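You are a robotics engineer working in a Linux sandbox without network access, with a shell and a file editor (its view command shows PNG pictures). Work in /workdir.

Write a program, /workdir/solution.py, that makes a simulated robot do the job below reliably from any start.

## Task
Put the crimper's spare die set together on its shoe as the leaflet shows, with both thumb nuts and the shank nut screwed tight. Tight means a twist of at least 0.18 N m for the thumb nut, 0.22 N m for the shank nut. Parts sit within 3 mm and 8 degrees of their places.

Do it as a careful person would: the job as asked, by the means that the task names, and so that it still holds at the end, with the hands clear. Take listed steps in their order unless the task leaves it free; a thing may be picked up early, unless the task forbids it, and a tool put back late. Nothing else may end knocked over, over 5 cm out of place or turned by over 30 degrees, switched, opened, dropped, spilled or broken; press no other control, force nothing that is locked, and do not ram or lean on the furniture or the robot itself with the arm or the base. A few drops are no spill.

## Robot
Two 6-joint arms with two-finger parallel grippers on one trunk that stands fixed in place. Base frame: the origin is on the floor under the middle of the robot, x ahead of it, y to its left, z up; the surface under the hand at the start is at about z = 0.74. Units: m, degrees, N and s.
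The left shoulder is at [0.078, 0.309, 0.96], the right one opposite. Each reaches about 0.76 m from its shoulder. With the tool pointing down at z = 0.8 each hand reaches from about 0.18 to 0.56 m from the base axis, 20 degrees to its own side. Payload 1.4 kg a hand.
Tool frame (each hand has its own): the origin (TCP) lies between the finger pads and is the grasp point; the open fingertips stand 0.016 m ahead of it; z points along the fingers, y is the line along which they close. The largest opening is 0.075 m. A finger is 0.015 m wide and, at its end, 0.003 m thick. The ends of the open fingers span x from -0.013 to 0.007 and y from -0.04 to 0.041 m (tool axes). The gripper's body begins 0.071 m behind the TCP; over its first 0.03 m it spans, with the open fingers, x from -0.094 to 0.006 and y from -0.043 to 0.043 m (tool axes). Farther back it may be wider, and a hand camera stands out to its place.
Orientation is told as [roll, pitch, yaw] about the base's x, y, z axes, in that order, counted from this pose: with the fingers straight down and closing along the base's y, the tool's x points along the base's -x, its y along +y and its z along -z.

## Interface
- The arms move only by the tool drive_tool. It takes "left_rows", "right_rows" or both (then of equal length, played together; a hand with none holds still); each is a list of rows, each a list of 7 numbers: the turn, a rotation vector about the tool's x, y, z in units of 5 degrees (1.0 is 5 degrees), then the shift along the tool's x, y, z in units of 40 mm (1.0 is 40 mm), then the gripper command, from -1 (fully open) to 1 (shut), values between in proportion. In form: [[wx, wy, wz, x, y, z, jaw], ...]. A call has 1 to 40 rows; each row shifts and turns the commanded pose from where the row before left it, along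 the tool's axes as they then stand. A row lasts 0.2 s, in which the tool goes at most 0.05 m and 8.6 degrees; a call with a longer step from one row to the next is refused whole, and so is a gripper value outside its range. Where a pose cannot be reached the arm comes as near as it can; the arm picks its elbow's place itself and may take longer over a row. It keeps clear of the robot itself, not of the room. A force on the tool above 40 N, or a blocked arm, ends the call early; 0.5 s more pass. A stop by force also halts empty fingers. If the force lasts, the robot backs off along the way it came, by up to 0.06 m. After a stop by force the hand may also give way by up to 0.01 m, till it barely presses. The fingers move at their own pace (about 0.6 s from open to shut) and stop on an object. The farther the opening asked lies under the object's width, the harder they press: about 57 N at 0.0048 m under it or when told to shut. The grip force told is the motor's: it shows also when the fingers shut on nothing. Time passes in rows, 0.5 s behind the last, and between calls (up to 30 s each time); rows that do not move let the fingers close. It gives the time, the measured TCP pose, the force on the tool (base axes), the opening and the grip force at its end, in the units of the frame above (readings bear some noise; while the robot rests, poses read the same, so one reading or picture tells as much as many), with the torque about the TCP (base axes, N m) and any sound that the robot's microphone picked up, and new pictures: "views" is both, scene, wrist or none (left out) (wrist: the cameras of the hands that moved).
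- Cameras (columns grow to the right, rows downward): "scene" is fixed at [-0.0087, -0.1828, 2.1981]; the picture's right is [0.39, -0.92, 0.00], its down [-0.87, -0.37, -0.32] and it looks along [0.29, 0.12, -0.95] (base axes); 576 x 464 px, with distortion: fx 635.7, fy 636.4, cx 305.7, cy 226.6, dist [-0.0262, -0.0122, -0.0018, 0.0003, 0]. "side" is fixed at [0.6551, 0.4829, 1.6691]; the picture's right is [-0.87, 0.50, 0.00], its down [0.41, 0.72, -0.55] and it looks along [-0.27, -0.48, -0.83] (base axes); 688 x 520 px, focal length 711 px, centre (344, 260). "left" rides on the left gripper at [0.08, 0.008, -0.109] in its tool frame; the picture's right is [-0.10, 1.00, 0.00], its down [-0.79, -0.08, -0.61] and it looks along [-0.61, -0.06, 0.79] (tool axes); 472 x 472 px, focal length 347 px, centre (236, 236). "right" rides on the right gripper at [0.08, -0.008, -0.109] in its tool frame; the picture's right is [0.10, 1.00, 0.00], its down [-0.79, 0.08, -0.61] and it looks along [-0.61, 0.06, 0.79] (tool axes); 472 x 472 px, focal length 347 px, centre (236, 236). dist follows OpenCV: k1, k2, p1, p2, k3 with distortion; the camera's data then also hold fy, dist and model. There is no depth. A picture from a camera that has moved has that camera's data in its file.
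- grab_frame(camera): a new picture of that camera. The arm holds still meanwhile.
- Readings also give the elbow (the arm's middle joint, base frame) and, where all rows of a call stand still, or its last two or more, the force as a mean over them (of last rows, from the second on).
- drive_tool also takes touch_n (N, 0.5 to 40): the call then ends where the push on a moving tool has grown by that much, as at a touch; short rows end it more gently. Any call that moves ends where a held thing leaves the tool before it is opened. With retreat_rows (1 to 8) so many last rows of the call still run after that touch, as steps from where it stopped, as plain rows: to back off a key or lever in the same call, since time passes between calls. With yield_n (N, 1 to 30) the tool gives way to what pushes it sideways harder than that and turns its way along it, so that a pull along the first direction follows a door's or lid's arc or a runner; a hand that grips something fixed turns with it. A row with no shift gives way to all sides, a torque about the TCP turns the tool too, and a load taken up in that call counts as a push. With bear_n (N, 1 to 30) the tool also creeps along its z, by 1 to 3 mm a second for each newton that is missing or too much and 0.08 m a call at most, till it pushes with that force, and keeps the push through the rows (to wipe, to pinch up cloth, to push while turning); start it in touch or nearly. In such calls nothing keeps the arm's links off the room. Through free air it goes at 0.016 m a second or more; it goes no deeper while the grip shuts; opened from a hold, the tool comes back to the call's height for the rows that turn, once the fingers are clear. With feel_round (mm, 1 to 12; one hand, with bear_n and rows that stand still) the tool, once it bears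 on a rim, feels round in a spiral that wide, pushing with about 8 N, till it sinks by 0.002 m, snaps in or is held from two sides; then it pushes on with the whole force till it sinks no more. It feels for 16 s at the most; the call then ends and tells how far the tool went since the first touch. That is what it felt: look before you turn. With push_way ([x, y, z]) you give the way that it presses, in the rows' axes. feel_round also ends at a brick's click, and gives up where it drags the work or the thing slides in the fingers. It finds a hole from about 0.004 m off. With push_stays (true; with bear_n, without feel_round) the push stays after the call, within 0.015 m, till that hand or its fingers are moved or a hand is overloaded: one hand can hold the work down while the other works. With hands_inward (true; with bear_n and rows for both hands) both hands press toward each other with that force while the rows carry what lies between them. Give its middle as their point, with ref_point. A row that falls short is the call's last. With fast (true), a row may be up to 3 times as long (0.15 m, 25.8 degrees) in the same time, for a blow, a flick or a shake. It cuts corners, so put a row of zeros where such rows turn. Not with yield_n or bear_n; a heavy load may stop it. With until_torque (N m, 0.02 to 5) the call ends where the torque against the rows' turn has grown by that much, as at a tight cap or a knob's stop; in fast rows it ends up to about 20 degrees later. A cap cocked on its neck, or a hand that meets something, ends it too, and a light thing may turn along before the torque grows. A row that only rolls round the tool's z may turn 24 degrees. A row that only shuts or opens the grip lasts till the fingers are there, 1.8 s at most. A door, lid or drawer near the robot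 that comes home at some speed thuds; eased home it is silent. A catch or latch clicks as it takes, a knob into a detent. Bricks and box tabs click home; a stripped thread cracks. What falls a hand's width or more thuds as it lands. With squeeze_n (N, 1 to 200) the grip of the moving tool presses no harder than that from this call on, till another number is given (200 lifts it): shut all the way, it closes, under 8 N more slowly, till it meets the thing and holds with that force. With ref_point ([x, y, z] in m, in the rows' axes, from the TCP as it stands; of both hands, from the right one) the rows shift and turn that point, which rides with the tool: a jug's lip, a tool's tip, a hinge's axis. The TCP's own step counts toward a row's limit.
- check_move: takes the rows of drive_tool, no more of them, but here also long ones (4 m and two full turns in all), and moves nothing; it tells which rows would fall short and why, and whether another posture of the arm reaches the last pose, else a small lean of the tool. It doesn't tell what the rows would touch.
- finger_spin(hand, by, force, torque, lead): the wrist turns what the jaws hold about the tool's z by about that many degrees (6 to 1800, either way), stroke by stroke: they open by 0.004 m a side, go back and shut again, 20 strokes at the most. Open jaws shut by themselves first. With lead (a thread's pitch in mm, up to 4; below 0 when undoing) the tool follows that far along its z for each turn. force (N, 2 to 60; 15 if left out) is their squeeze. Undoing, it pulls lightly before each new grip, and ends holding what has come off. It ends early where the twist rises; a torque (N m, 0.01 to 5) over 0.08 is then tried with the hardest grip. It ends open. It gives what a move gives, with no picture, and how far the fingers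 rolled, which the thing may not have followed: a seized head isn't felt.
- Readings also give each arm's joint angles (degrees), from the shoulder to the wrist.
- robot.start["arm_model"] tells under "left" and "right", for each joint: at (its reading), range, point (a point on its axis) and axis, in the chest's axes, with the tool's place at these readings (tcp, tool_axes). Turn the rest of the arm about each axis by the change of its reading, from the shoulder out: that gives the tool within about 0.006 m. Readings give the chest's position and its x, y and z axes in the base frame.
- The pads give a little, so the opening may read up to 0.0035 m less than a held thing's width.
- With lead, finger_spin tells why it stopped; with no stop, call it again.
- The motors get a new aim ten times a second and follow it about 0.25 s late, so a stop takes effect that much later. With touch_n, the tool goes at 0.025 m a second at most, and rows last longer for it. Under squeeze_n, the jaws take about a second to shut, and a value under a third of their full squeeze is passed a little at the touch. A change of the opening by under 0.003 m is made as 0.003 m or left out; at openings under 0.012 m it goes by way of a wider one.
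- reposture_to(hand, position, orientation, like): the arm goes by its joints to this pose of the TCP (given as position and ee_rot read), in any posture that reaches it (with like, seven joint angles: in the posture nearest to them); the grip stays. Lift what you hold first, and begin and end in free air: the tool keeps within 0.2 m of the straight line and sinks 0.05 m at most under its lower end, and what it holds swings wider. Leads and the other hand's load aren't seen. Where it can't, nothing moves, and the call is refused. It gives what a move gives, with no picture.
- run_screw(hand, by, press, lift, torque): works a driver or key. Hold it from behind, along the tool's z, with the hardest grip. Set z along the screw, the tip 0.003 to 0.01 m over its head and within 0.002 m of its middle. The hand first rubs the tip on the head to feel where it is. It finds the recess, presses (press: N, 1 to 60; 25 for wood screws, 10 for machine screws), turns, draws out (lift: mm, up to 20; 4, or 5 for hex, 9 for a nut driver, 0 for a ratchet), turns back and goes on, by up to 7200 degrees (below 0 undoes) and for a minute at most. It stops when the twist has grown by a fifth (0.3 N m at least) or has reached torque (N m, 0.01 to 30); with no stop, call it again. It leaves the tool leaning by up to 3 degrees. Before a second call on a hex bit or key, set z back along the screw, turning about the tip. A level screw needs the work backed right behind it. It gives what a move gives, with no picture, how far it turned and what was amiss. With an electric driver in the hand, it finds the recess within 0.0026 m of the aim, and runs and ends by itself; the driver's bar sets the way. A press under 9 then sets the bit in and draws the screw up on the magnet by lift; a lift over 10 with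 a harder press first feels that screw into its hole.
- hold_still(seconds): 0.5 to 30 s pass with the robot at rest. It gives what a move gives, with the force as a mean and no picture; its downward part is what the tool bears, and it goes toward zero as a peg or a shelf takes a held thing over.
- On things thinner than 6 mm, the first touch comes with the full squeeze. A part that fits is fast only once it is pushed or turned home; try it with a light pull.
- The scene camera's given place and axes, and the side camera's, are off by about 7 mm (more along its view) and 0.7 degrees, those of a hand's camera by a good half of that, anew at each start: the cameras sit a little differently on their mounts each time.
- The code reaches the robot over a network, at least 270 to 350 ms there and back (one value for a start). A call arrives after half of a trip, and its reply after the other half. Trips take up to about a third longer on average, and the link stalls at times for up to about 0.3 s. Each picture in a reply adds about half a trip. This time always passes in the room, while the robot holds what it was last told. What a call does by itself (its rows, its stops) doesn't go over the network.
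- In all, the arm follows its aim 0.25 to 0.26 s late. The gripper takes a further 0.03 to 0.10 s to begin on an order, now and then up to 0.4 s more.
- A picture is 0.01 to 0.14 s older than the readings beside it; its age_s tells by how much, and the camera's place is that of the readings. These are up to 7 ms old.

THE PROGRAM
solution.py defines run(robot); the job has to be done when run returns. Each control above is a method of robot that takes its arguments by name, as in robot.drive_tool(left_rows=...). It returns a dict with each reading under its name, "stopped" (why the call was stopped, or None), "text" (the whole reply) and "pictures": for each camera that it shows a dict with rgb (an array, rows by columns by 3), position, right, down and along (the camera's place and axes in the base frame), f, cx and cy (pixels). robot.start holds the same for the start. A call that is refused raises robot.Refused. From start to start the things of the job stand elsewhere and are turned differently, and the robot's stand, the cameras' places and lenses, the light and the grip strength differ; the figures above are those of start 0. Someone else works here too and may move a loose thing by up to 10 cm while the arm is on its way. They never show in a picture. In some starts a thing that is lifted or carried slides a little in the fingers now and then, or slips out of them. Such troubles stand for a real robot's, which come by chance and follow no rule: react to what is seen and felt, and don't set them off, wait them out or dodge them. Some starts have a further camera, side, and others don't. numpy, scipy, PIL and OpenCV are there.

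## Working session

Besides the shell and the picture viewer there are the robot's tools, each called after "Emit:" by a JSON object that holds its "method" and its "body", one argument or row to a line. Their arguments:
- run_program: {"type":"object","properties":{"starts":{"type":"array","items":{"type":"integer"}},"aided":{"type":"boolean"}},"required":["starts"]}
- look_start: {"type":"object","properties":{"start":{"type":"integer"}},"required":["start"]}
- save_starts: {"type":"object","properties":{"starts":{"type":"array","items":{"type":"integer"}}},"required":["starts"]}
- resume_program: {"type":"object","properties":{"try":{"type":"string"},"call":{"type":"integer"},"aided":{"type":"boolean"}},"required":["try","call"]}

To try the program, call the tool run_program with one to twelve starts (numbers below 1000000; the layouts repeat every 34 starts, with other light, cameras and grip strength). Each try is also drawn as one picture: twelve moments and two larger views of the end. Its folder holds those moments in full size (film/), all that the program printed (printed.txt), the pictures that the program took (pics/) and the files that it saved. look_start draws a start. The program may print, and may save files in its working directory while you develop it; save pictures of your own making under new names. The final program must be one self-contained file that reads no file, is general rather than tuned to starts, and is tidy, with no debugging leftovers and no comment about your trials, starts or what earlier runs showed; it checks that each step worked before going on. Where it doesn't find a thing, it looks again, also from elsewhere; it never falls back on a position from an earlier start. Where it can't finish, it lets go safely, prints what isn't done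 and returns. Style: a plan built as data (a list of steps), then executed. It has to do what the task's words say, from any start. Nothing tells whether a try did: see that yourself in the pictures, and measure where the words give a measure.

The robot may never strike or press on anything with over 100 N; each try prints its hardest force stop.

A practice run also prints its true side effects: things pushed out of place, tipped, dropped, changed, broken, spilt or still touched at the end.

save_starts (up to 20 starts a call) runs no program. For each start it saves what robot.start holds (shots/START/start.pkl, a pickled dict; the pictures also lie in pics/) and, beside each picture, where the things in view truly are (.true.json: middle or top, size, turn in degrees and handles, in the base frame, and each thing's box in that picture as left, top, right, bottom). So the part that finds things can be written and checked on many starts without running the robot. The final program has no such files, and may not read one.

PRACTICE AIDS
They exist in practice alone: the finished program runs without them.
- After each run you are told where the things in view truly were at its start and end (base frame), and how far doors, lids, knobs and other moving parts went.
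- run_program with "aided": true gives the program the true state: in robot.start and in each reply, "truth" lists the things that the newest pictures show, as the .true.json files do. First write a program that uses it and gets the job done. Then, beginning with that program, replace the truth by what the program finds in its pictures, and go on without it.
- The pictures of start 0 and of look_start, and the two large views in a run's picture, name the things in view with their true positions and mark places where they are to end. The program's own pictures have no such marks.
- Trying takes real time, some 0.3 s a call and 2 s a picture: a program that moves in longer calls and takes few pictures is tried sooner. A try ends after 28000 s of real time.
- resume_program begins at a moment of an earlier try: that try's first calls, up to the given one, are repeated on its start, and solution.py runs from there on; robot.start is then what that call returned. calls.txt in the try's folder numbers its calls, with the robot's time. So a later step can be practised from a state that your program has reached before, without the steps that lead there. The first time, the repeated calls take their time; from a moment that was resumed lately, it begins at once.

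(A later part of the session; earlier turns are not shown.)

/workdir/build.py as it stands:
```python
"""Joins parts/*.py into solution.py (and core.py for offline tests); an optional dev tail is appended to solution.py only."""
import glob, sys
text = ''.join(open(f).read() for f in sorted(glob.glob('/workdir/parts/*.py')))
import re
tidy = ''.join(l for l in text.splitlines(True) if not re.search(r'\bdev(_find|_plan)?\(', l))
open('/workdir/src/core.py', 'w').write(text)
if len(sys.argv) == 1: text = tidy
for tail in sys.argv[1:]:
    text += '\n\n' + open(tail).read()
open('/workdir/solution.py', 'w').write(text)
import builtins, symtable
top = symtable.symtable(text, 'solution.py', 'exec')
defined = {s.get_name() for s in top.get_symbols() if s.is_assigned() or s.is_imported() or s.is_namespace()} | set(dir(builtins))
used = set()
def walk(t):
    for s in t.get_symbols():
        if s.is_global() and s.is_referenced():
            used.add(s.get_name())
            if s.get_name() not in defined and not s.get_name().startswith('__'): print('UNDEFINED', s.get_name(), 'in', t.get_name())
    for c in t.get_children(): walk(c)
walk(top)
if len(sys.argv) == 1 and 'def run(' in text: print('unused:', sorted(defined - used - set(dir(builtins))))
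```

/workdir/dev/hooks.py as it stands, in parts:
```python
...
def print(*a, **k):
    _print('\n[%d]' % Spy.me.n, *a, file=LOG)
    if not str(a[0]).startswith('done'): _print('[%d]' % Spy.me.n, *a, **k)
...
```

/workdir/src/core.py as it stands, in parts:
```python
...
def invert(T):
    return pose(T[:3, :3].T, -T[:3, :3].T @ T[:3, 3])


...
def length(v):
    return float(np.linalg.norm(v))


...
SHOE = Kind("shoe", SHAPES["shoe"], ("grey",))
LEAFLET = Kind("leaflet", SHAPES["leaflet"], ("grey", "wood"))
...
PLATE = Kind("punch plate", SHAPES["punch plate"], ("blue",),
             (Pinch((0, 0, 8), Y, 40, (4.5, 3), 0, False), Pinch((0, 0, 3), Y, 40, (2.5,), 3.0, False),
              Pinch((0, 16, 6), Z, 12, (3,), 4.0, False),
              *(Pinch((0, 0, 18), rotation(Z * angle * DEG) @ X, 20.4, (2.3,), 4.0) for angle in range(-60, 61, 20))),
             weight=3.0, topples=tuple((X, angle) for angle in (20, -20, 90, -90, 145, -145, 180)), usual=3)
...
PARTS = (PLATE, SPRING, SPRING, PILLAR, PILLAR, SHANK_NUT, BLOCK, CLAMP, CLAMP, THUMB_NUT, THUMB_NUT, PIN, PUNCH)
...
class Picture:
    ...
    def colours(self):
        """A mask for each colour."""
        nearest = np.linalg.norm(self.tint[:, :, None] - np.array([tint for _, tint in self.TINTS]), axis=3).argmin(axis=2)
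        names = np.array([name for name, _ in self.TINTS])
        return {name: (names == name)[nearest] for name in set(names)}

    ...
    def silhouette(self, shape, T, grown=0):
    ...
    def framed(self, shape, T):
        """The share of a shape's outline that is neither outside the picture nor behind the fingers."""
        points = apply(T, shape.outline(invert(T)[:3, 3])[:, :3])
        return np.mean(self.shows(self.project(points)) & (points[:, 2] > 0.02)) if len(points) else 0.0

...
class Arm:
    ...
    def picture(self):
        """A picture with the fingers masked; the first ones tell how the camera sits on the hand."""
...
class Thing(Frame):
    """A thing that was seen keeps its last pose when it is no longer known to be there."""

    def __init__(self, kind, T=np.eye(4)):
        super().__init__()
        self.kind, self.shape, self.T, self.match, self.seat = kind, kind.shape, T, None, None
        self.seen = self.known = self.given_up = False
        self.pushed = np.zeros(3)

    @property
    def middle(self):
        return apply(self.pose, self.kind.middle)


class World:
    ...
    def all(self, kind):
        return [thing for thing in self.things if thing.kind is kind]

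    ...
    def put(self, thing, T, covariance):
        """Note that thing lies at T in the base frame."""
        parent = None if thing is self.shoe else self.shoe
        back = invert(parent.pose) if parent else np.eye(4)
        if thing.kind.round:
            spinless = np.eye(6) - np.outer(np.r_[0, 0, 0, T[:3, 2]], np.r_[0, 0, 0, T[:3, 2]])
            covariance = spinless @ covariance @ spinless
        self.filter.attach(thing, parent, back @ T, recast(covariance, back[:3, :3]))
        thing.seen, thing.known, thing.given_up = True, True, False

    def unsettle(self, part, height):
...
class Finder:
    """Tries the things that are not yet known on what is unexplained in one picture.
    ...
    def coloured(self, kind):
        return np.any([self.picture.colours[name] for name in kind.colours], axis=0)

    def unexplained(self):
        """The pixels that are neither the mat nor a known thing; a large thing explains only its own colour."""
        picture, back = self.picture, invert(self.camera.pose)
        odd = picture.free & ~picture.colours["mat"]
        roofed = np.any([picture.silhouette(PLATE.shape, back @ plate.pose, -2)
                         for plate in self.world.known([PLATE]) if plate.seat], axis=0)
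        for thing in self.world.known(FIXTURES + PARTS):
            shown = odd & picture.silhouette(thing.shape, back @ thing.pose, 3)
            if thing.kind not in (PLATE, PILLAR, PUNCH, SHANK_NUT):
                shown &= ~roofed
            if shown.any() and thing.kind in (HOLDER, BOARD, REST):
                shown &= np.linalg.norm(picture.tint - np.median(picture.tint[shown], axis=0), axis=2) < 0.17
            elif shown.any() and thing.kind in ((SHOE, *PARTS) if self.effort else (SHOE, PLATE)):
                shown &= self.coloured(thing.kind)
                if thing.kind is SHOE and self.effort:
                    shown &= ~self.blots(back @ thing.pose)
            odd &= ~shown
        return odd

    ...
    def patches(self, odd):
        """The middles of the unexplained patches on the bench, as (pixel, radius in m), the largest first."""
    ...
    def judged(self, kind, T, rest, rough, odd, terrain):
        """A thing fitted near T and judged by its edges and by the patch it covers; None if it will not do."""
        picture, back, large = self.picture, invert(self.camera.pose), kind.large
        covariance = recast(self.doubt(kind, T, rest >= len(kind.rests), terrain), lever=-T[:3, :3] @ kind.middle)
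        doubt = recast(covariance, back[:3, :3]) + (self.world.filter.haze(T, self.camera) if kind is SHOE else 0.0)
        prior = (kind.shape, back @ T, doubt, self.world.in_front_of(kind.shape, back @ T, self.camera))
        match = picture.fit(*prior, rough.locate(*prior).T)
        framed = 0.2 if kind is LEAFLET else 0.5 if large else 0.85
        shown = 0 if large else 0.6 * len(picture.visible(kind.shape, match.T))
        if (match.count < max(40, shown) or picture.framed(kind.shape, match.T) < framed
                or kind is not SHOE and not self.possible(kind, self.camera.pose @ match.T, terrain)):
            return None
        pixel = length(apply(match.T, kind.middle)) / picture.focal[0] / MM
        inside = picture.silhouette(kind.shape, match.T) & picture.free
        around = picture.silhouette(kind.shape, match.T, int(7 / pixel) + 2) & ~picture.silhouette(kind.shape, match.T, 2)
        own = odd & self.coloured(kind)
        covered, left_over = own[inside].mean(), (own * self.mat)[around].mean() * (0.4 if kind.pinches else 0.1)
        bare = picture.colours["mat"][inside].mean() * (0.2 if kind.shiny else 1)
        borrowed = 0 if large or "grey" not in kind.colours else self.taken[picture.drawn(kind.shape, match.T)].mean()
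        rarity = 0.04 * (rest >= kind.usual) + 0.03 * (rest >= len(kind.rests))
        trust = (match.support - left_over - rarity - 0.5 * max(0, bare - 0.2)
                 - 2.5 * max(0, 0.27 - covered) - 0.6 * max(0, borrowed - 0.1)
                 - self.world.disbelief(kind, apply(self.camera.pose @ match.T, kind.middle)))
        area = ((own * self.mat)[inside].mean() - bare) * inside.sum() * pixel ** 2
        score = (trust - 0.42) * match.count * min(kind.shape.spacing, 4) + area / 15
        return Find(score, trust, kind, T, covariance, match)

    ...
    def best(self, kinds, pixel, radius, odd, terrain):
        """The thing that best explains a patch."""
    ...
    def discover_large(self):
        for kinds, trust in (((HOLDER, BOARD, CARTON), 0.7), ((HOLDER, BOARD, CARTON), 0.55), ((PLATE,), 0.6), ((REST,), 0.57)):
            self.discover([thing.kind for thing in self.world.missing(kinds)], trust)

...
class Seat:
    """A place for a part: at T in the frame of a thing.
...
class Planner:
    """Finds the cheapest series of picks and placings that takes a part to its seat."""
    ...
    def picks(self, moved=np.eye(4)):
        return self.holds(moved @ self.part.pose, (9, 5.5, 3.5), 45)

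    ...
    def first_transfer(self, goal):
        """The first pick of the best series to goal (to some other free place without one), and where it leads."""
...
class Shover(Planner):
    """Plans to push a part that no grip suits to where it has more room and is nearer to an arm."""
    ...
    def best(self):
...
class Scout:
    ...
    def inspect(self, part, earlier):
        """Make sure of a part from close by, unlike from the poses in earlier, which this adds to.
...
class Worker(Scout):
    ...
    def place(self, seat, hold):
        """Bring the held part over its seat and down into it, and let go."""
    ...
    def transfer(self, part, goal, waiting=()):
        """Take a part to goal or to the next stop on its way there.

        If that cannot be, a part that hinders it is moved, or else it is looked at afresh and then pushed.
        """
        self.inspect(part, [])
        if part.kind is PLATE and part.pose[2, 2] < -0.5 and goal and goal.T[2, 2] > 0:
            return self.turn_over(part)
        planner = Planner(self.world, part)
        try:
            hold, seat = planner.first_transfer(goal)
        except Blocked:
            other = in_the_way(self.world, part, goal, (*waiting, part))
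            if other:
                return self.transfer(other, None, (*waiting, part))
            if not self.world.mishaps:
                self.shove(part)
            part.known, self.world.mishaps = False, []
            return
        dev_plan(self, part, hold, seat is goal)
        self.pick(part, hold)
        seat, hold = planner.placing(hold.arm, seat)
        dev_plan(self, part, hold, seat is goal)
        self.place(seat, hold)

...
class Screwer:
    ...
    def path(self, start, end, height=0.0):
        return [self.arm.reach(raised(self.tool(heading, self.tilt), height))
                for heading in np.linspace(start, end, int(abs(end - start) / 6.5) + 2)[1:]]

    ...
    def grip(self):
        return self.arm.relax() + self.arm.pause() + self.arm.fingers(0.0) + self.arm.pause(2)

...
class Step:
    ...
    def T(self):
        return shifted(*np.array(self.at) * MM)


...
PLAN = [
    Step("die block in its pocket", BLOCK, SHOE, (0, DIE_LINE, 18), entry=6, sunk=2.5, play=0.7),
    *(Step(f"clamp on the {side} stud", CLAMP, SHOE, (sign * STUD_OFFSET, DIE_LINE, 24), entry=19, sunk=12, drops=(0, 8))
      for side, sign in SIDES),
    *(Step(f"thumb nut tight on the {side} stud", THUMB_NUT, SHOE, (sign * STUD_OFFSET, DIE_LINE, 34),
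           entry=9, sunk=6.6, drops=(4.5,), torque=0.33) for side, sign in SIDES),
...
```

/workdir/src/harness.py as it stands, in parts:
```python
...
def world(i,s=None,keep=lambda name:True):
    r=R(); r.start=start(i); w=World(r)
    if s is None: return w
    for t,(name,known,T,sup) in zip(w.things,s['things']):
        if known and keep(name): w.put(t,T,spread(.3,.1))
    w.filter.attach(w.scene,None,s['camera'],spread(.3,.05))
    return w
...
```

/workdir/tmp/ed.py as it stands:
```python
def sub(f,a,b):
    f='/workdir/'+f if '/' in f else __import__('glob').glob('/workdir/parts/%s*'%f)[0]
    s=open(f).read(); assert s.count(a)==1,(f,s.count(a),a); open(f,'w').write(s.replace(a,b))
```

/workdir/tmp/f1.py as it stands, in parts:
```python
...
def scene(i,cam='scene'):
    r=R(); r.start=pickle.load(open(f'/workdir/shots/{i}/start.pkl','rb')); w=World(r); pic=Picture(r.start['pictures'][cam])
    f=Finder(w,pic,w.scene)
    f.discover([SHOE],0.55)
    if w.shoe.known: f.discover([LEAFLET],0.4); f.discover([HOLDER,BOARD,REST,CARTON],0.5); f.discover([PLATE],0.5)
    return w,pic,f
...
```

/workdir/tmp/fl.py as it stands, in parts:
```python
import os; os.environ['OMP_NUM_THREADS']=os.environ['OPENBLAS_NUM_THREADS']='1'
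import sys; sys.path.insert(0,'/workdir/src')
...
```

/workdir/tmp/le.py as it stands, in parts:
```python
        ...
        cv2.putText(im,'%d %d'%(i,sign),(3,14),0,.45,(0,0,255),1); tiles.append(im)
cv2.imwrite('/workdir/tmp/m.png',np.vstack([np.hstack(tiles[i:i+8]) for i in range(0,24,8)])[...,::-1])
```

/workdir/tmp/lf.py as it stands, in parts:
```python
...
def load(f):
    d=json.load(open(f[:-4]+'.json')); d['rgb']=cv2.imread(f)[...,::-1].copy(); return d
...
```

```bash
cd /workdir && cat parts/10_geometry.py parts/50_arm.py; cat dev/drops.py dev/hooks.py
```

```text
"""Put the crimper's die set together on its shoe.

The hand cameras measure every part by fitting its edges.  One Kalman filter holds those
measurements together with the errors of the arms' readings.  A planner picks hands and grips
(setting a part down in between where it has to be turned over or passed on), and each step of
PLAN is checked in a picture before the next begins.
"""
import heapq
import itertools
from contextlib import suppress
from dataclasses import dataclass, field, replace
from functools import cached_property, partial

import cv2
import numpy as np
from scipy.spatial import ConvexHull
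from scipy.spatial.transform import Rotation

MM = 0.001
DEG = np.pi / 180
TABLE = 0.74
X, Y, Z = np.eye(3)
CHANCE = np.random.default_rng(0)


class Trouble(Exception):
    """Something did not go as meant; the step may be tried anew."""


class Lost(Trouble):
    """A part is nowhere to be seen, so it is of no use to try again."""


class Blocked(Trouble):
    """A part cannot be taken from where it lies."""


# ------------------------------------------------------------------ geometry

def rotation(vector):
    return cv2.Rodrigues(np.asarray(vector, float))[0]


def pose(R=np.eye(3), p=(0, 0, 0)):
    T = np.eye(4)
    T[:3, :3], T[:3, 3] = R, p
    return T


def turned(axis, degrees):
    return pose(rotation(axis * degrees * DEG))


def shifted(x=0.0, y=0.0, z=0.0):
    return pose(p=(x, y, z))


def invert(T):
    return pose(T[:3, :3].T, -T[:3, :3].T @ T[:3, 3])


def apply(T, points):
    return points @ T[:3, :3].T + T[:3, 3]


def nudge(T, step):
    """T shifted by step[:3] and turned about its own origin by step[3:]."""
    return pose(rotation(step[3:]) @ T[:3, :3], T[:3, 3] + step[:3])


def gap(A, B):
    """The step that nudges B onto A."""
    return np.r_[A[:3, 3] - B[:3, 3], Rotation.from_matrix(A[:3, :3] @ B[:3, :3].T).as_rotvec()]


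def skew(v):
    return np.array([[0, -v[2], v[1]], [v[2], 0, -v[0]], [-v[1], v[0], 0]])


def length(v):
    return float(np.linalg.norm(v))


def spread(mm, degrees):
    """Covariance of a pose from its standard deviations."""
    return np.diag(np.r_[np.broadcast_to(mm, 3) * MM, np.broadcast_to(degrees, 3) * DEG] ** 2)


def twice(R):
    """R acting on both halves of a step."""
    return np.kron(np.eye(2), R)


def recast(covariance, R=np.eye(3), lever=np.zeros(3)):
    """The covariance of a pose in turned axes, and for an origin that lies further out by lever."""
    A = twice(R) @ np.block([[np.eye(3), -skew(lever)], [np.zeros((3, 3)), np.eye(3)]])
    return A @ covariance @ A.T


def raised(T, mm):
    return shifted(z=mm * MM) @ T


# ------------------------------------------------------------------ kinematics

FINGERS_DOWN = np.diag([-1.0, 1.0, -1.0])
ARM_BASE = {"left": np.array([0.06, 0.3, 0.96]), "right": np.array([0.06, -0.3, 0.96])}
SHOULDER, UPPER_ARM, FOREARM, WRIST_LINK, ELBOW_KINK = 0.02, 0.264, 0.25224, 0.074, 13.761 * DEG
WRIST_TO_TOOL = np.array([0.0442, 0.0, 0.1663])
JOINT_LOW = np.array([-100, -40, 26, -88, -88, -118]) * DEG
JOINT_HIGH = np.array([100, 118, 152, 88, 88, 118]) * DEG


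def backed(T, mm):
    """The tool drawn back from a part: upward, but along the faces between its fingers."""
    way = Z - T[2, 1] * T[:3, 1]
    return shifted(*way / length(way) * mm * MM) @ T


def tool_axes(heading, tilt):
    """The tool facing along heading, with its fingers swung forward by tilt (degrees)."""
    return rotation(Z * heading * DEG) @ rotation(-Y * tilt * DEG) @ FINGERS_DOWN


def chain(side, q):
    """The tool's pose, and a point on and the direction of each joint's axis."""
    swing = rotation(Z * q[0])
    slopes = np.cumsum([q[1], q[2] - ELBOW_KINK, q[3] + ELBOW_KINK])
    links = np.c_[np.sin(slopes), np.zeros(3), np.cos(slopes)] * [[UPPER_ARM], [FOREARM], [WRIST_LINK]]
    points = ARM_BASE[side] + np.cumsum([np.zeros(3), X * SHOULDER, *links, np.zeros(3)], axis=0) @ swing.T
    wrist = swing @ rotation(Y * (slopes[2] - np.pi))
    R = wrist @ rotation(X * q[4]) @ FINGERS_DOWN @ rotation(Z * q[5])
    axes = np.array([Z, swing[:, 1], swing[:, 1], swing[:, 1], wrist[:, 0], R[:, 2]])
    return pose(R, points[5] + R @ WRIST_TO_TOOL), points, axes


def forward(side, q):
    return chain(side, q)[0]


def inverse(side, T):
    """Joint angles that put the tool at T, or None if it is too far."""
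    wrist = T[:3, 3] - T[:3, :3] @ WRIST_TO_TOOL - ARM_BASE[side]
    swing = np.arctan2(wrist[1], wrist[0])
    R = rotation(-Z * swing) @ T[:3, :3]
    lean = np.arcsin(np.clip(R[1, 2], -1, 1))
    slope = np.pi + np.arctan2(-R[0, 2], -R[2, 2])
    out = np.hypot(wrist[0], wrist[1]) - SHOULDER - WRIST_LINK * np.sin(slope)
    up = wrist[2] - WRIST_LINK * np.cos(slope)
    cosine = (out ** 2 + up ** 2 - UPPER_ARM ** 2 - FOREARM ** 2) / (2 * UPPER_ARM * FOREARM)
    if abs(cosine) > 1:
        return None
    bend = np.arccos(cosine)
    shoulder = np.arctan2(out, up) - np.arctan2(FOREARM * np.sin(bend), UPPER_ARM + FOREARM * cosine)
    elbow = bend + ELBOW_KINK
    return np.array([swing, shoulder, elbow, slope - shoulder - elbow, lean, np.arctan2(R[1, 0], R[1, 1])])


# ------------------------------------------------------------------ arms

def axes_pose(shot):
    u, _, vt = np.linalg.svd(np.c_[shot["right"], shot["down"], shot["along"]])
    return pose(u @ vt, shot["position"])


def read_pose(reply, side):
    R = Rotation.from_euler("xyz", reply[side + "_ee_rot"], degrees=True).as_matrix() @ FINGERS_DOWN
    return pose(R, reply[side + "_position"])


class Arm:
    """Drives one arm along paths of true joint angles.

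    Its joints are springs with friction, so the commanded pose leads the wanted one by what friction,
    the load and any push take up, and by a trim for what the arm was last found to be off.
    """

    OPEN = 0.075
    FRICTION = np.array([0.23, 0.7, 0.42, 0.35, 0.36, 0.36]) * DEG
    STIFFNESS = np.array([80, 80, 80, 10, 10, 10.0])
    NIMBLE = np.array([0, 0, 0, 1, 1, 0])

    def __init__(self, robot, side, filter, pair):
        self.robot, self.side, self.filter, self.pair = robot, side, filter, pair
        self.reply, self.held, self.pinch, self.calibrated = robot.start, None, None, False
        self.opening, self.width = self.OPEN, robot.start[side + "_width"]
        self.joints = filter.add(Joints(side, inverse(side, read_pose(self.reply, side))), Joints.PRIOR)
        self.camera = filter.add(Frame())
        mount = invert(read_pose(self.reply, side)) @ axes_pose(robot.start["pictures"][side])
        filter.attach(self.camera, self.joints, mount, recast(spread((3, 3, 7), 0.3), mount[:3, :3]))
        self._start_afresh()

    def _start_afresh(self):
        self.command, self.sure = read_pose(self.reply, self.side), False
        self.goal, self.lead, self.trim = self.joints.reading, np.zeros(6), np.zeros(6)

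    def make_sure(self):
        """Set the commanded pose outright, so that it is known again."""
        if not self.sure:
            angles = Rotation.from_matrix(self.command[:3, :3] @ FINGERS_DOWN).as_euler("xyz", degrees=True)
            self.note(self.robot.reposture_to(hand=self.side, position=self.command[:3, 3].tolist(),
                                              orientation=angles.tolist()))
            self.sure = True

    @property
    def pose(self):
        return self.joints.pose

    @property
    def wanted(self):
        return self.joints.true(self.goal, self.joints.heading)

    @property
    def gripping(self):
        return self.width / MM > self.pinch.width - 4.5

    def bearing(self, point):
        return np.arctan2(*(point - ARM_BASE[self.side])[1::-1]) / DEG

    def solve(self, T, margin=1.0):
        """True joint angles for the tool at T, or None if that is not within reach by margin degrees."""
        q = inverse(self.side, T)
        if q is not None:
            reading = self.joints.reading_for(q)
            if (np.minimum(reading - JOINT_LOW, JOINT_HIGH - reading) > margin * DEG).all():
                return q
        return None

    def reach(self, T):
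        q = self.solve(T)
        if q is None:
            raise Trouble(f"the {self.side} arm does not reach")
        return q

    def _rows_to(self, reading, push=0.0):
        """Rows that hold the arm at reading, pressing down by push (N)."""
        T, points, axes = chain(self.side, reading)
        weight = self.held.kind.weight if self.held else 0.0
        torques = np.cross(axes, T[:3, 3] - points)[:, 2] * (weight - push)
        q = reading + self.FRICTION * self.lead + self.trim + torques / self.STIFFNESS
        step = gap(forward(self.side, np.clip(q, JOINT_LOW, JOINT_HIGH)), self.command)
        count = int(max(length(step[:3]) / 0.048, length(step[3:]) / (8.3 * DEG))) + 1
        self.goal = reading
        return [self._row(step / count) for _ in range(count)]

    def _row(self, step):
        """The row for a step of the commanded pose, rounded as the robot rounds it."""
        back = self.command[:3, :3].T
        turn, shift = np.round(back @ step[3:] / DEG, 2), np.round(back @ step[:3] / MM, 1)
        self.command = self.command @ pose(rotation(turn * DEG), shift * MM)
        return [*(turn / 5).tolist(), *(shift / 40).tolist(), float(1 - 2 * self.opening / self.OPEN)]

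    def rows(self, path, pace=1.0, push=0.0):
        """Rows through the joint angles of path; at pace 1 the tool goes about 0.2 m a second."""
        rows = []
        for end in path:
            start = self.wanted
            step = gap(forward(self.side, end), forward(self.side, start))
            size = max(length(step[:3]) / 0.04, length(step[3:]) / (7 * DEG), max(abs(end - start)) / (8 * DEG))
            moving = abs(end - start) > 0.06 * DEG
            self.lead[moving] = self.joints.heading[moving] = np.sign(end - start)[moving]
            for q in np.linspace(start, end, int(size / pace) + 2)[1:]:
                rows += self._rows_to(self.joints.reading_for(q, self.joints.heading), push)
        return rows

    def pause(self, count=1):
        return [self._row(np.zeros(6))] * count

    def fingers(self, opening):
        self.opening = min(opening, self.OPEN)
        return self.pause()

    def relax(self):
        """Rows that stop any push and leave the arm where it is."""
        self.lead, self.trim = np.zeros(6), np.zeros(6)
        return self._rows_to(self.joints.reading, self.held.kind.weight if self.held else 0.0)

    def attempt(self, rows, **options):
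        """Play rows; gives the reason if they were cut short, which resets the commanded poses of both arms."""
        for first in range(0, len(rows), 40):
            self.note(self.robot.drive_tool(**{self.side + "_rows": rows[first:first + 40]}, views="none", **options))
            if self.reply["stopped"] or any("out of reach" in key for key in self.reply):
                for arm in self.pair:
                    arm.note(self.reply)
                    arm._start_afresh()
                return self.reply["stopped"] or "out of reach"
        return None

    def drive(self, rows, **options):
        reason = self.attempt(rows, **options)
        if reason:
            raise Trouble(f"the {self.side} arm stopped: {reason}")

    def note(self, reply):
        self.reply, self.width = reply, reply[self.side + "_width"]
        reading = inverse(self.side, read_pose(reply, self.side))
        self.filter.moved(self.joints, self.joints.reading if reading is None else reading)

    def move(self, path, pace=1.0, learn=0.0):
        """Go through free air, and add the share learn of what the arm is then off to the trim."""
        self.drive(self.rows(path, pace) + self.pause())
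        self.trim = np.clip(self.trim + learn * (self.goal - self.joints.reading), -2.5 * DEG, 2.5 * DEG)

    @property
    def tip(self):
        """The point that is steered, in the tool's frame: the foot of what is held, or else the TCP."""
        return self.held.T[:3, 3] if self.held else np.zeros(3)

    def inch(self, shift):
        """Shift the tip a little on the level, by the joints that stick least."""
        T, points, axes = chain(self.side, self.joints.q)
        levers = np.cross(axes, apply(T, self.tip) - points)[:, :2].T
        step = self.NIMBLE * (np.linalg.pinv(levers * self.NIMBLE) @ shift)
        turning = (step * self.lead <= 0) & (abs(step) > 0.05 * DEG)
        self.trim = np.where(turning, self.joints.reading + step - self.goal, self.trim + 0.8 * step)
        self.lead[turning] = self.joints.heading[turning] = np.sign(step)[turning]
        self.drive(self._rows_to(self.goal) + self.pause())

    def picture(self):
        """A picture with the fingers masked; the first ones tell how the camera sits on the hand."""
        picture = Picture(self.robot.grab_frame(camera=self.side)["pictures"][self.side])
        if not self.calibrated:
            match = picture.locate(fingers_shape(self.width), *self.filter.expect(self.joints, self.camera))
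            self.calibrated = match.support > 0.68
            if self.calibrated:
                self.filter.update(self.joints, self.camera, match)
        picture.free = ~picture.silhouette(fingers_shape(self.width), invert(self.camera.T), 2)
        return picture
# ---- injected slips, no screwing
import os
LUCK = np.random.default_rng(int(os.getcwd().split('start')[-1]) if 'start' in os.getcwd() else 0)
FUSE, DROPPED = [None], {}
_grasp = Worker.grasp
def grasp(self, arm, part, pinch):
    _grasp(self, arm, part, pinch)
    FUSE[0] = int(LUCK.integers(4, 36)) if LUCK.random() < (0.12 if DROPPED.get(part) else 0.5) else None
Worker.grasp = grasp
_attempt = Arm.attempt
def attempt(self, rows, **options):
    if not self.held or FUSE[0] is None or any(row[6] < 0.99 for row in rows): return _attempt(self, rows, **options)
    if FUSE[0] >= len(rows) or FUSE[0] > 36:
        FUSE[0] -= len(rows); return _attempt(self, rows, **options)
    k, FUSE[0] = FUSE[0], None; DROPPED[self.held] = True
    wide = float(1 - 2 * min(self.width + 0.008, 0.075) / 0.075)
    rows = rows[:k] + [row[:6] + [wide] for row in (rows[k:] + [[0.0] * 7] * 2)[:2]] + [[0.0] * 6 + [wide], [0.0] * 6 + [1.0], [0.0] * 7]
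    rows[-1][6] = 1.0
    _attempt(self, rows)
    for arm in self.pair: arm.note(self.reply); arm._start_afresh()
    self.make_sure()
    dev('\n[%d] t=%d DROP' % (Spy.me.n, Spy.me.t), self.held.kind.name, str(np.round(self.held.middle, 3)), 'width', self.width / MM)
    return 'the held thing was let fall'
Arm.attempt = attempt
Screwer.__init__ = Screwer.tighten = lambda *a: None
_sits = Fitter.sits
Fitter.sits = lambda self, part, seat, above: _sits(self, part, seat, max(above, seat.sunk + 2) if part.kind in (THUMB_NUT, SHANK_NUT) else above)
# ---- development hooks (never part of the final program)
import sys, pickle, time, traceback
sys.path.insert(0, '/workdir/src')
import show
np.set_printoptions(linewidth=220, suppress=True, precision=2)
LOG = open('dev.txt', 'w', buffering=1)
_print = print
def print(*a, **k):
    _print('\n[%d]' % Spy.me.n, *a, file=LOG)
    if not str(a[0]).startswith('done'): _print('[%d]' % Spy.me.n, *a, **k)
class Spy:
    def __init__(s, robot):
        Spy.me = s; s.truth = None; s._r = robot; s.start = robot.start; s.Refused = robot.Refused; s.n = 0; s.t = 0; s.log = open('log.pkl', 'wb'); pickle.dump(('start', {}, {k: v for k, v in robot.start.items() if k != 'pictures'}), s.log)
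    def __getattr__(s, name):
        f = getattr(s._r, name)
        def call(**kw):
            r = f(**kw); s.n += 1; s.truth = r.get('truth', getattr(s, 'truth', None)) if name == 'grab_frame' else getattr(s, 'truth', None); s.t = r.get('t', s.t)
            pickle.dump((name, kw, {k: v for k, v in r.items() if k != 'pictures'}), s.log); s.log.flush()
            odd = {k: v for k, v in r.items() if k not in ('t', 'text', 'pictures', 'truth', 'taken', 'stopped') and not k.endswith(('_position', '_ee_rot', '_contact_force', '_wrist_torque', '_width', '_grip_force', 'joint angles', '_elbow', 'mean force', 'z of')) and not k.startswith(('chest', 'stop'))}
            if r.get('stopped') or odd: _print('\n   !! call', s.n, name, (r.get('stopped') or '')[:90], odd, file=LOG)
            return r
        return call
SNAPS = []
def snapshot(world, picture, camera, side):
    back = invert(camera.pose); n = world.robot.n
    items = [(t.shape, back @ t.pose, (0, 255, 0) if t.match else (255, 0, 255) if t.known else (255, 0, 0), world.in_front_of(t.shape, back @ t.pose, camera, t)) for t in world.things if t.seen]
    im = show.draw(picture, items, 2, flip=side != 'scene', text='%d %s' % (n, side))
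    cv2.imwrite('ov_%04d.jpg' % n, im[..., ::-1], [1, 80])
    snap = dict(n=n, side=side, camera=camera.pose, mount=camera.T, width=next((a.width for a in world.arms if a.side == side), 0), things=[(t.kind.name, t.known, t.pose, t.match.support if t.match else None) for t in world.things], seated=[bool(t.seat) for t in world.things], held=[t.parent not in (None, world.shoe) for t in world.things], seen=[t.seen for t in world.things], joints=[(a.joints.terms.copy(), a.joints.reading.copy()) for a in world.arms])
    with open('snaps.pkl', 'ab') as f: pickle.dump(snap, f)
_look = World.look
def look_and_draw(self, arm):
    before = [t.known for t in self.things]
    picture = _look(self, arm); snapshot(self, picture, arm.camera, arm.side)
    for t, k in zip(self.things, before):
        if k and not t.known: dev('\n[%d] FORGOT' % self.robot.n, t.kind.name)
    return picture
World.look = look_and_draw
_discover = Finder.discover
def discover_and_draw(self, kinds, support):
    before = [t.known for t in self.world.things]; _discover(self, kinds, support)
    if before != [t.known for t in self.world.things]:
        snapshot(self.world, self.picture, self.camera, next((a.side for a in self.world.arms if a.camera is self.camera), 'scene'))
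Finder.discover = discover_and_draw
U6 = np.repeat([MM, DEG], 3)
def dev(tag, *a):
    _print(tag, *[('%.1f' % x if isinstance(x, float) else np.round(x, 1) if isinstance(x, np.ndarray) else x) for x in a], end='; ', file=LOG)
def dev_find(finder, find, thing, trust):
    T = finder.camera.pose @ find.match.T
    if find.trust > trust - 0.07: _print('\n[%d] %s %s %.2f/%.2f at %s tilt %.0f' % (Spy.me.n, 'FOUND' if thing and find.trust > trust else 'weak ' if thing else 'extra', find.kind.name, find.trust, find.match.support, np.round(apply(T, find.kind.middle), 3).tolist(), np.degrees(np.arccos(np.clip(T[2, 2], -1, 1)))), end=' ', file=LOG)
def dev_plan(w, part, hold, direct):
    arm = hold.arm
    if arm.held: dev('\n[%d] place' % Spy.me.n, 'direct' if direct else 'via', 'cost', float(hold.cost), 'drop', hold.drop, 'width', arm.width / MM, 'slid', gap(part.T, w.nominal) / U6)
    else:
        tool = part.pose @ hold.turn @ hold.grip.T; w.nominal = invert(hold.grip.T)
        dev('\n[%d] t=%d PICK' % (Spy.me.n, Spy.me.t), part.kind.name, arm.side, 'direct' if direct else 'via', 'tilt %.0f' % (np.arctan2(-tool[2, 0], -tool[2, 2]) / DEG), 'cost', float(hold.cost), 'opening', hold.opening / MM)
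_run = run
PROFILE = False
cv2.setNumThreads(1)
def run(robot):
    import cProfile; t = time.process_time(); pr = cProfile.Profile() if PROFILE else None
    if pr: pr.enable()
    _run(Spy(robot)); _print('cpu %.0f' % (time.process_time() - t))
    if pr: pr.dump_stats('prof')

_discover_at = Finder.discover_at
def discover_at_and_draw(self, kind, T):
    before = [t.known for t in self.world.things]; _discover_at(self, kind, T)
    if before != [t.known for t in self.world.things]:
        dev('(at)'); snapshot(self.world, self.picture, self.camera, next((a.side for a in self.world.arms if a.camera is self.camera), 'scene'))
Finder.discover_at = discover_at_and_draw
```

```bash
cd /workdir && cat > tmp/un.py <<'E'
import os; os.environ['OMP_NUM_THREADS']=os.environ['OPENBLAS_NUM_THREADS']='1'
import sys; sys.path.insert(0,'/workdir/src')
from harness import *
run=sys.argv[1]; S=runs.load(run); ims=[]
for n in map(int,sys.argv[2].split(',')):
    s=S[max(k for k in S if k<=n and S[k]['side']!='scene')]; p=runs.picture(s); w=world(int(run.split('_')[1]),s); f=Finder(w,p,w.scene,1)
    odd=f.unexplained(); im=p.rgb.copy(); back=invert(w.scene.pose)
    a=im.copy(); a[odd]=(255,0,255); a[f.mat==0]//=2
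    L=w.all(LEAFLET)[0]
    cs,_=cv2.findContours(p.silhouette(L.shape,back@L.pose).astype(np.uint8),0,1); cv2.drawContours(im,cs,-1,(0,255,0),1)
    b=p.rgb.copy()//2; b[p.colours['blue']]=(0,0,255)
    print(n,[(tuple(px),round(r*1000,1)) for px,r in f.patches(odd)])
    ims.append(np.vstack([x[::-1,::-1] for x in (im,a,b)]))
cv2.imwrite('tmp/m.png',cv2.resize(np.hstack(ims),None,fx=.75,fy=.75,interpolation=cv2.INTER_AREA)[...,::-1])
E
python tmp/un.py 049_412 421,427,446,538; grep -n '"leaflet"' -B1 -A4 parts/20_shapes.py; grep -n "LEAFLET_F" parts/20_shapes.py
```

```text
421 [((np.int64(454), np.int64(178)), np.float64(7.6)), ((np.int64(202), np.int64(108)), np.float64(4.8)), ((np.int64(218), np.int64(114)), np.float64(4.8)), ((np.int64(306), np.int64(147)), np.float64(5.3)), ((np.int64(236), np.int64(121)), np.float64(4.7)), ((np.int64(346), np.int64(162)), np.float64(5.2)), ((np.int64(173), np.int64(98)), np.float64(4.4)), ((np.int64(254), np.int64(128)), np.float64(4.6)), ((np.int64(270), np.int64(134)), np.float64(4.7)), ((np.int64(286), np.int64(140)), np.float64(4.8)), ((np.int64(321), np.int64(153)), np.float64(5.0)), ((np.int64(445), np.int64(158)), np.float64(3.2))]
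427 [((np.int64(36), np.int64(187)), np.float64(13.7)), ((np.int64(197), np.int64(81)), np.float64(5.2)), ((np.int64(298), np.int64(91)), np.float64(4.8)), ((np.int64(246), np.int64(113)), np.float64(4.7)), ((np.int64(275), np.int64(101)), np.float64(4.4)), ((np.int64(228), np.int64(121)), np.float64(4.1)), ((np.int64(176), np.int64(75)), np.float64(3.4)), ((np.int64(214), np.int64(127)), np.float64(4.0)), ((np.int64(184), np.int64(140)), np.float64(4.0)), ((np.int64(170), np.int64(146)), np.float64(3.7)), ((np.int64(156), np.int64(152)), np.float64(3.4)), ((np.int64(145), np.int64(157)), np.float64(3.2))]
446 [((np.int64(318), np.int64(43)), np.float64(6.5)), ((np.int64(303), np.int64(62)), np.float64(6.1)), ((np.int64(288), np.int64(79)), np.float64(5.7)), ((np.int64(273), np.int64(97)), np.float64(5.9)), ((np.int64(260), np.int64(113)), np.float64(5.0)), ((np.int64(175), np.int64(66)), np.float64(4.0)), ((np.int64(105), np.int64(0)), np.float64(3.5)), ((np.int64(248), np.int64(127)), np.float64(4.6)), ((np.int64(237), np.int64(140)), np.float64(4.9)), ((np.int64(123), np.int64(94)), np.float64(3.7)), ((np.int64(227), np.int64(153)), np.float64(4.3)), ((np.int64(63), np.int64(103)), np.float64(3.6)), ((np.int64(217), np.int64(164)), np.float64(3.9))]
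538 [((np.int64(362), np.int64(27)), np.float64(6.0)), ((np.int64(342), np.int64(38)), np.float64(5.9)), ((np.int64(322), np.int64(48)), np.float64(5.6)), ((np.int64(295), np.int64(62)), np.float64(5.7)), ((np.int64(276), np.int64(72)), np.float64(5.1)), ((np.int64(258), np.int64(82)), np.float64(4.7)), ((np.int64(240), np.int64(91)), np.float64(4.5)), ((np.int64(223), np.int64(100)), np.float64(4.6)), ((np.int64(207), np.int64(108)), np.float64(4.5)), ((np.int64(191), np.int64(116)), np.float64(4.5)), ((np.int64(177), np.int64(124)), np.float64(4.1)), ((np.int64(162), np.int64(132)), np.float64(3.8)), ((np.int64(30), np.int64(161)), np.float64(3.3)), ((np.int64(42), np.int64(166)), np.float64(3.3))]
198-    "shoe": shoe_shape(),
199:    "leaflet": leaflet_shape(),
200-    "holder": Shape(4).box((-75, 75), (-65, 65), (0, 28)),
201-    "board": Shape(4).box((-105, 105), (-75, 75), (0, 8)),
202-    "rest": rest_shape(),
203-    "carton": Shape(5).box((-70, 70), (-50, 50), (0, 60)),
194:LEAFLET_FACE = np.array([(x, 148 * up, 265 * up) for x in range(-195, 196, 15) for up in (0.05, 0.2, 0.5, 0.9)]) * MM
195:LEAFLET_FOOT = np.array([(x, -15, 0) for x in range(-195, 196, 15)]
```

View /workdir/tmp/m.png

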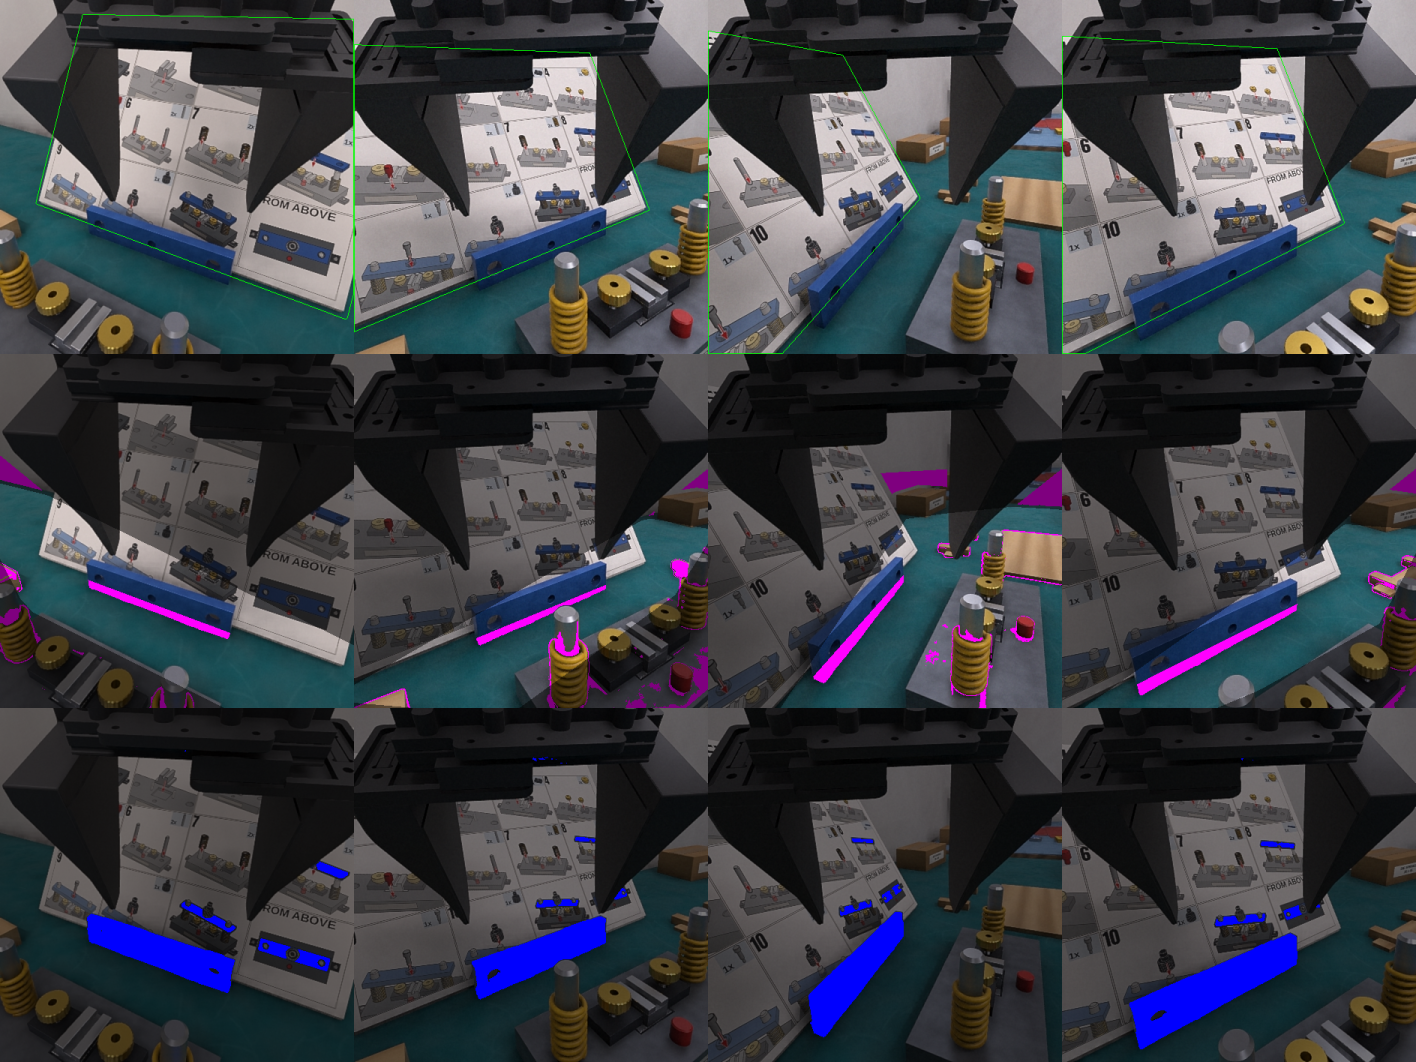

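```bash
cd /workdir && cp -r parts tmp/parts_049 && python - <<'E'
import sys; sys.path.insert(0,'tmp')
from ed import sub
sub('65','''            elif shown.any() and thing.kind in ((SHOE, *PARTS) if self.effort else (SHOE, PLATE)):
''','''            elif thing.kind is LEAFLET and self.effort:
                shown &= ~self.coloured(PLATE)
            elif shown.any() and thing.kind in ((SHOE, *PARTS) if self.effort else (SHOE, PLATE)):
''')
sub('65','''        if (match.count < max(40, shown) or picture.framed(kind.shape, match.T) < framed
''','''        edge_on = kind is PLATE and abs(match.T[:3, 2] @ match.T[:3, 3]) < 0.2 * length(match.T[:3, 3])
        if (match.count < max(40, shown) or picture.framed(kind.shape, match.T) < framed or edge_on
''')
sub('60','''    """A thing that was seen keeps its last pose when it is no longer known to be there."""
''','''    """A thing that was seen keeps its last pose when it is no longer known to be there.

    views are the tool's poses from which it has been inspected at its present place.
    """
''')
sub('60','''        self.pushed = np.zeros(3)
''','''        self.pushed, self.views = np.zeros(3), []
''')
sub('60','''        thing.seen, thing.known, thing.given_up = True, True, False
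''','''        thing.seen, thing.known, thing.given_up, thing.views = True, True, False, []
''')
sub('80','''        self.inspect(part, [])
''','''        self.inspect(part, part.views)
''')
E
python build.py >/dev/null; timeout 550 python tmp/fn.py 1 "punch plate" 049_412:421,427,446,538 049_416:646,677,684,774 | cut -c1-400; cat tmp/blk.py
```

```text
049_412 421 4s *punch plate 0.74/0.78 [ 0.67  -0.019  0.759] t89
049_412 427 3s *punch plate 0.74/0.78 [ 0.67  -0.019  0.759] t89
049_412 446 4s *punch plate 0.73/0.77 [ 0.67  -0.019  0.76 ] t90
049_412 538 3s *punch plate 0.77/0.81 [ 0.67  -0.019  0.76 ] t89
049_416 646 9s 
049_416 677 5s 
049_416 684 5s 
049_416 774 9s 
import os; os.environ['OMP_NUM_THREADS']=os.environ['OPENBLAS_NUM_THREADS']='1'
import sys; sys.path.insert(0,'/workdir/src')
from harness import *
import collections
def load(run,n,name):
    S=runs.load(run); s=S[max(k for k in S if k<=n)]; w=world(int(run.split('_')[1]),s)
    for t,seated in zip(w.things,s['seated']): t.seat=seated or None
    for a,(terms,reading) in zip(w.arms,s.get('joints',[])): a.joints.terms=terms.copy(); a.joints.reading=reading.copy()
    kind=KINDS[name]; parts=[t for t in w.known([kind]) if not t.seat]
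    part=min(parts,key=lambda t:t.pose[2,2] if not kind.reversible else abs(t.pose[2,2]))
    step=[st for st in PLAN if st.part is kind][len([t for t in w.all(kind) if t.seat])]
    return w,part,Seat(w.all(step.on)[0], step.T, step.entry, step.sunk, step.drops, step.play)
CASES=[('042_341',476,'stop pin'),('041_306',288,'stop pin'),('041_310',466,'spring'),('041_312',469,'pillar'),('041_314',210,'thumb nut'),('040_234',895,'shank nut'),('041_307',225,'thumb nut')]
if __name__=='__main__':
  for c in CASES:
    w,part,seat=load(*c); P=Planner(w,part); t=time.time(); picks=P.picks()
    print(c,np.round(part.middle,3),np.round(part.pose[:3,2],2),'grips',len(part.kind.grips),'picks',len(picks),'%.0fs'%(time.time()-t))
    n=collections.Counter()
    for U,g in itertools.product(part.kind.equivalents(part.pose),part.kind.grips):
        tool=U@g.T; tilt=np.arctan2(-tool[2,0],-tool[2,2])/DEG
        if not(-45<tilt<72 and abs(tool[2,1])<.6): continue
        for a in w.arms:
            q=a.solve(tool,3); n['noreach' if q is None else 'norise' if a.solve(raised(tool,45),3) is None else 'room%d'%P.terrain.room(a,q,hand_at((g.pinch.width+7)*MM))]+=1
    print('   ',dict(n))
    if picks: print('    tilts',sorted({(h.arm.side,round(np.arctan2(-(part.pose@h.turn@h.grip.T)[2,0],-(part.pose@h.turn@h.grip.T)[2,2])/DEG),round(h.cost,1)) for h in picks.values()})[:30])
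```

View /workdir/tmp/m.png

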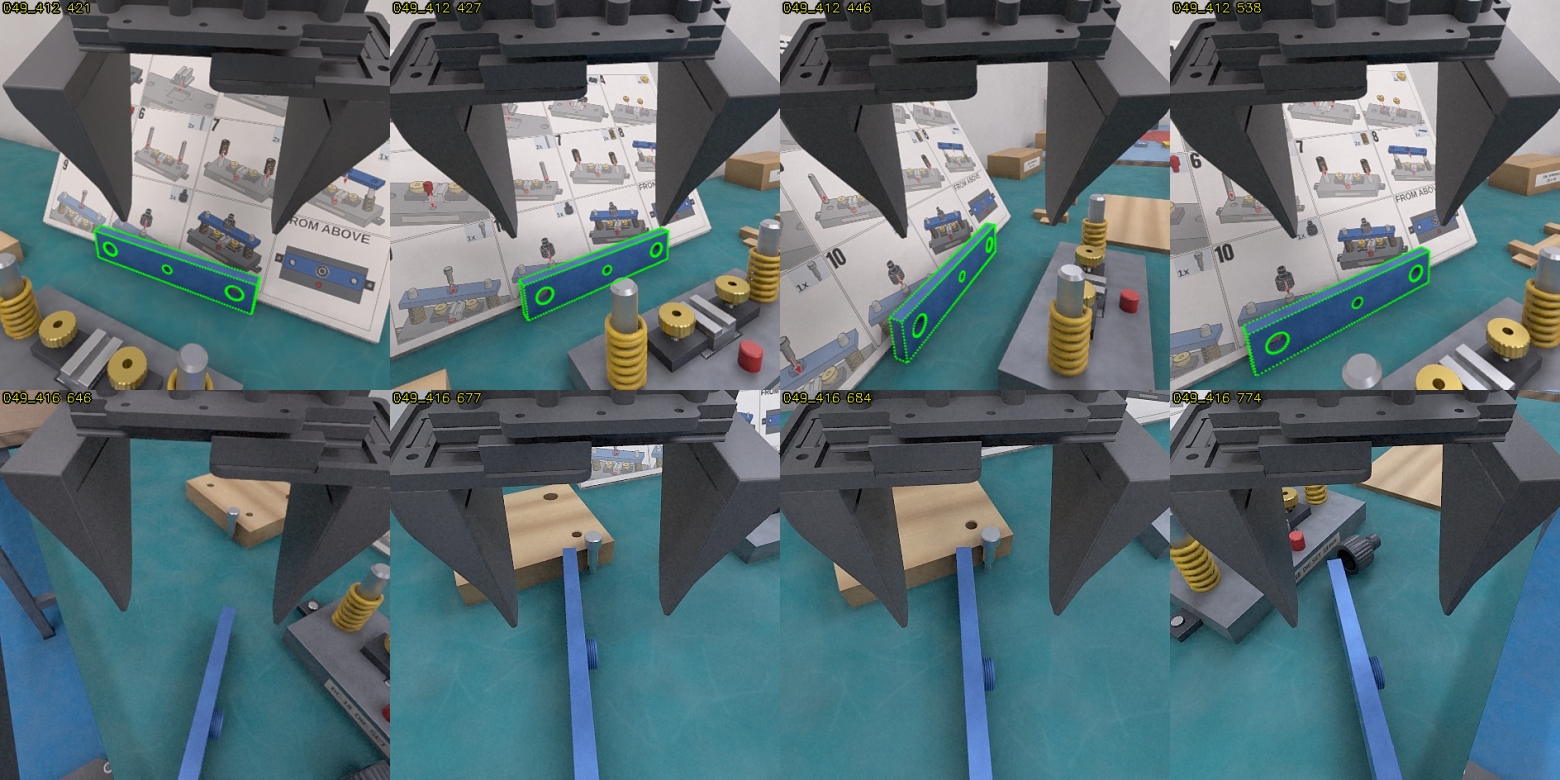

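```bash
cd /workdir && cat > tmp/p412.py <<'E'
import os; os.environ['OMP_NUM_THREADS']=os.environ['OPENBLAS_NUM_THREADS']='1'
import sys; sys.path.insert(0,'/workdir/src')
from harness import *
run='049_412'; S=runs.load(run); s=S[max(k for k in S if k<=538 and S[k]['side']!='scene')]; p=runs.picture(s); w=world(412,s); f=Finder(w,p,w.scene,1)
for t,seated in zip(w.things,s['seated']): t.seat=seated or None
for a,(terms,reading) in zip(w.arms,s.get('joints',[])): a.joints.terms=terms.copy(); a.joints.reading=reading.copy()
f.discover_large(); part=w.all(PLATE)[0]; print(part.known,part.middle)
step=[st for st in PLAN if st.part is PLATE][0]; seat=Seat(w.shoe, step.T, step.entry, step.sunk, step.drops, step.play)
P=Planner(w,part); t=time.time(); picks=P.picks(); print('picks',len(picks),sorted(round(h.cost,1) for h in picks.values())[:10],time.time()-t)
try:
    h,sx=P.first_transfer(seat); print('plan',h.arm.side,h.cost,h.grip.pinch,sx is seat,np.round(sx.pose,2))
except Blocked as e:
    print(e)
    try:
        h,push=Shover(w,part).best(); print('shove',h.arm.side,h.cost,push)
    except Blocked as e: print(e)
print(time.time()-t)
E
timeout 500 python tmp/p412.py
```

```text
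True [ 0.66957862 -0.0187896   0.76021717]
picks 0 [] 0.3698275089263916
no way to take the punch plate to its place
shove right 3.125 [-0.01528104  0.08666308  0.        ]
15.880939483642578
```

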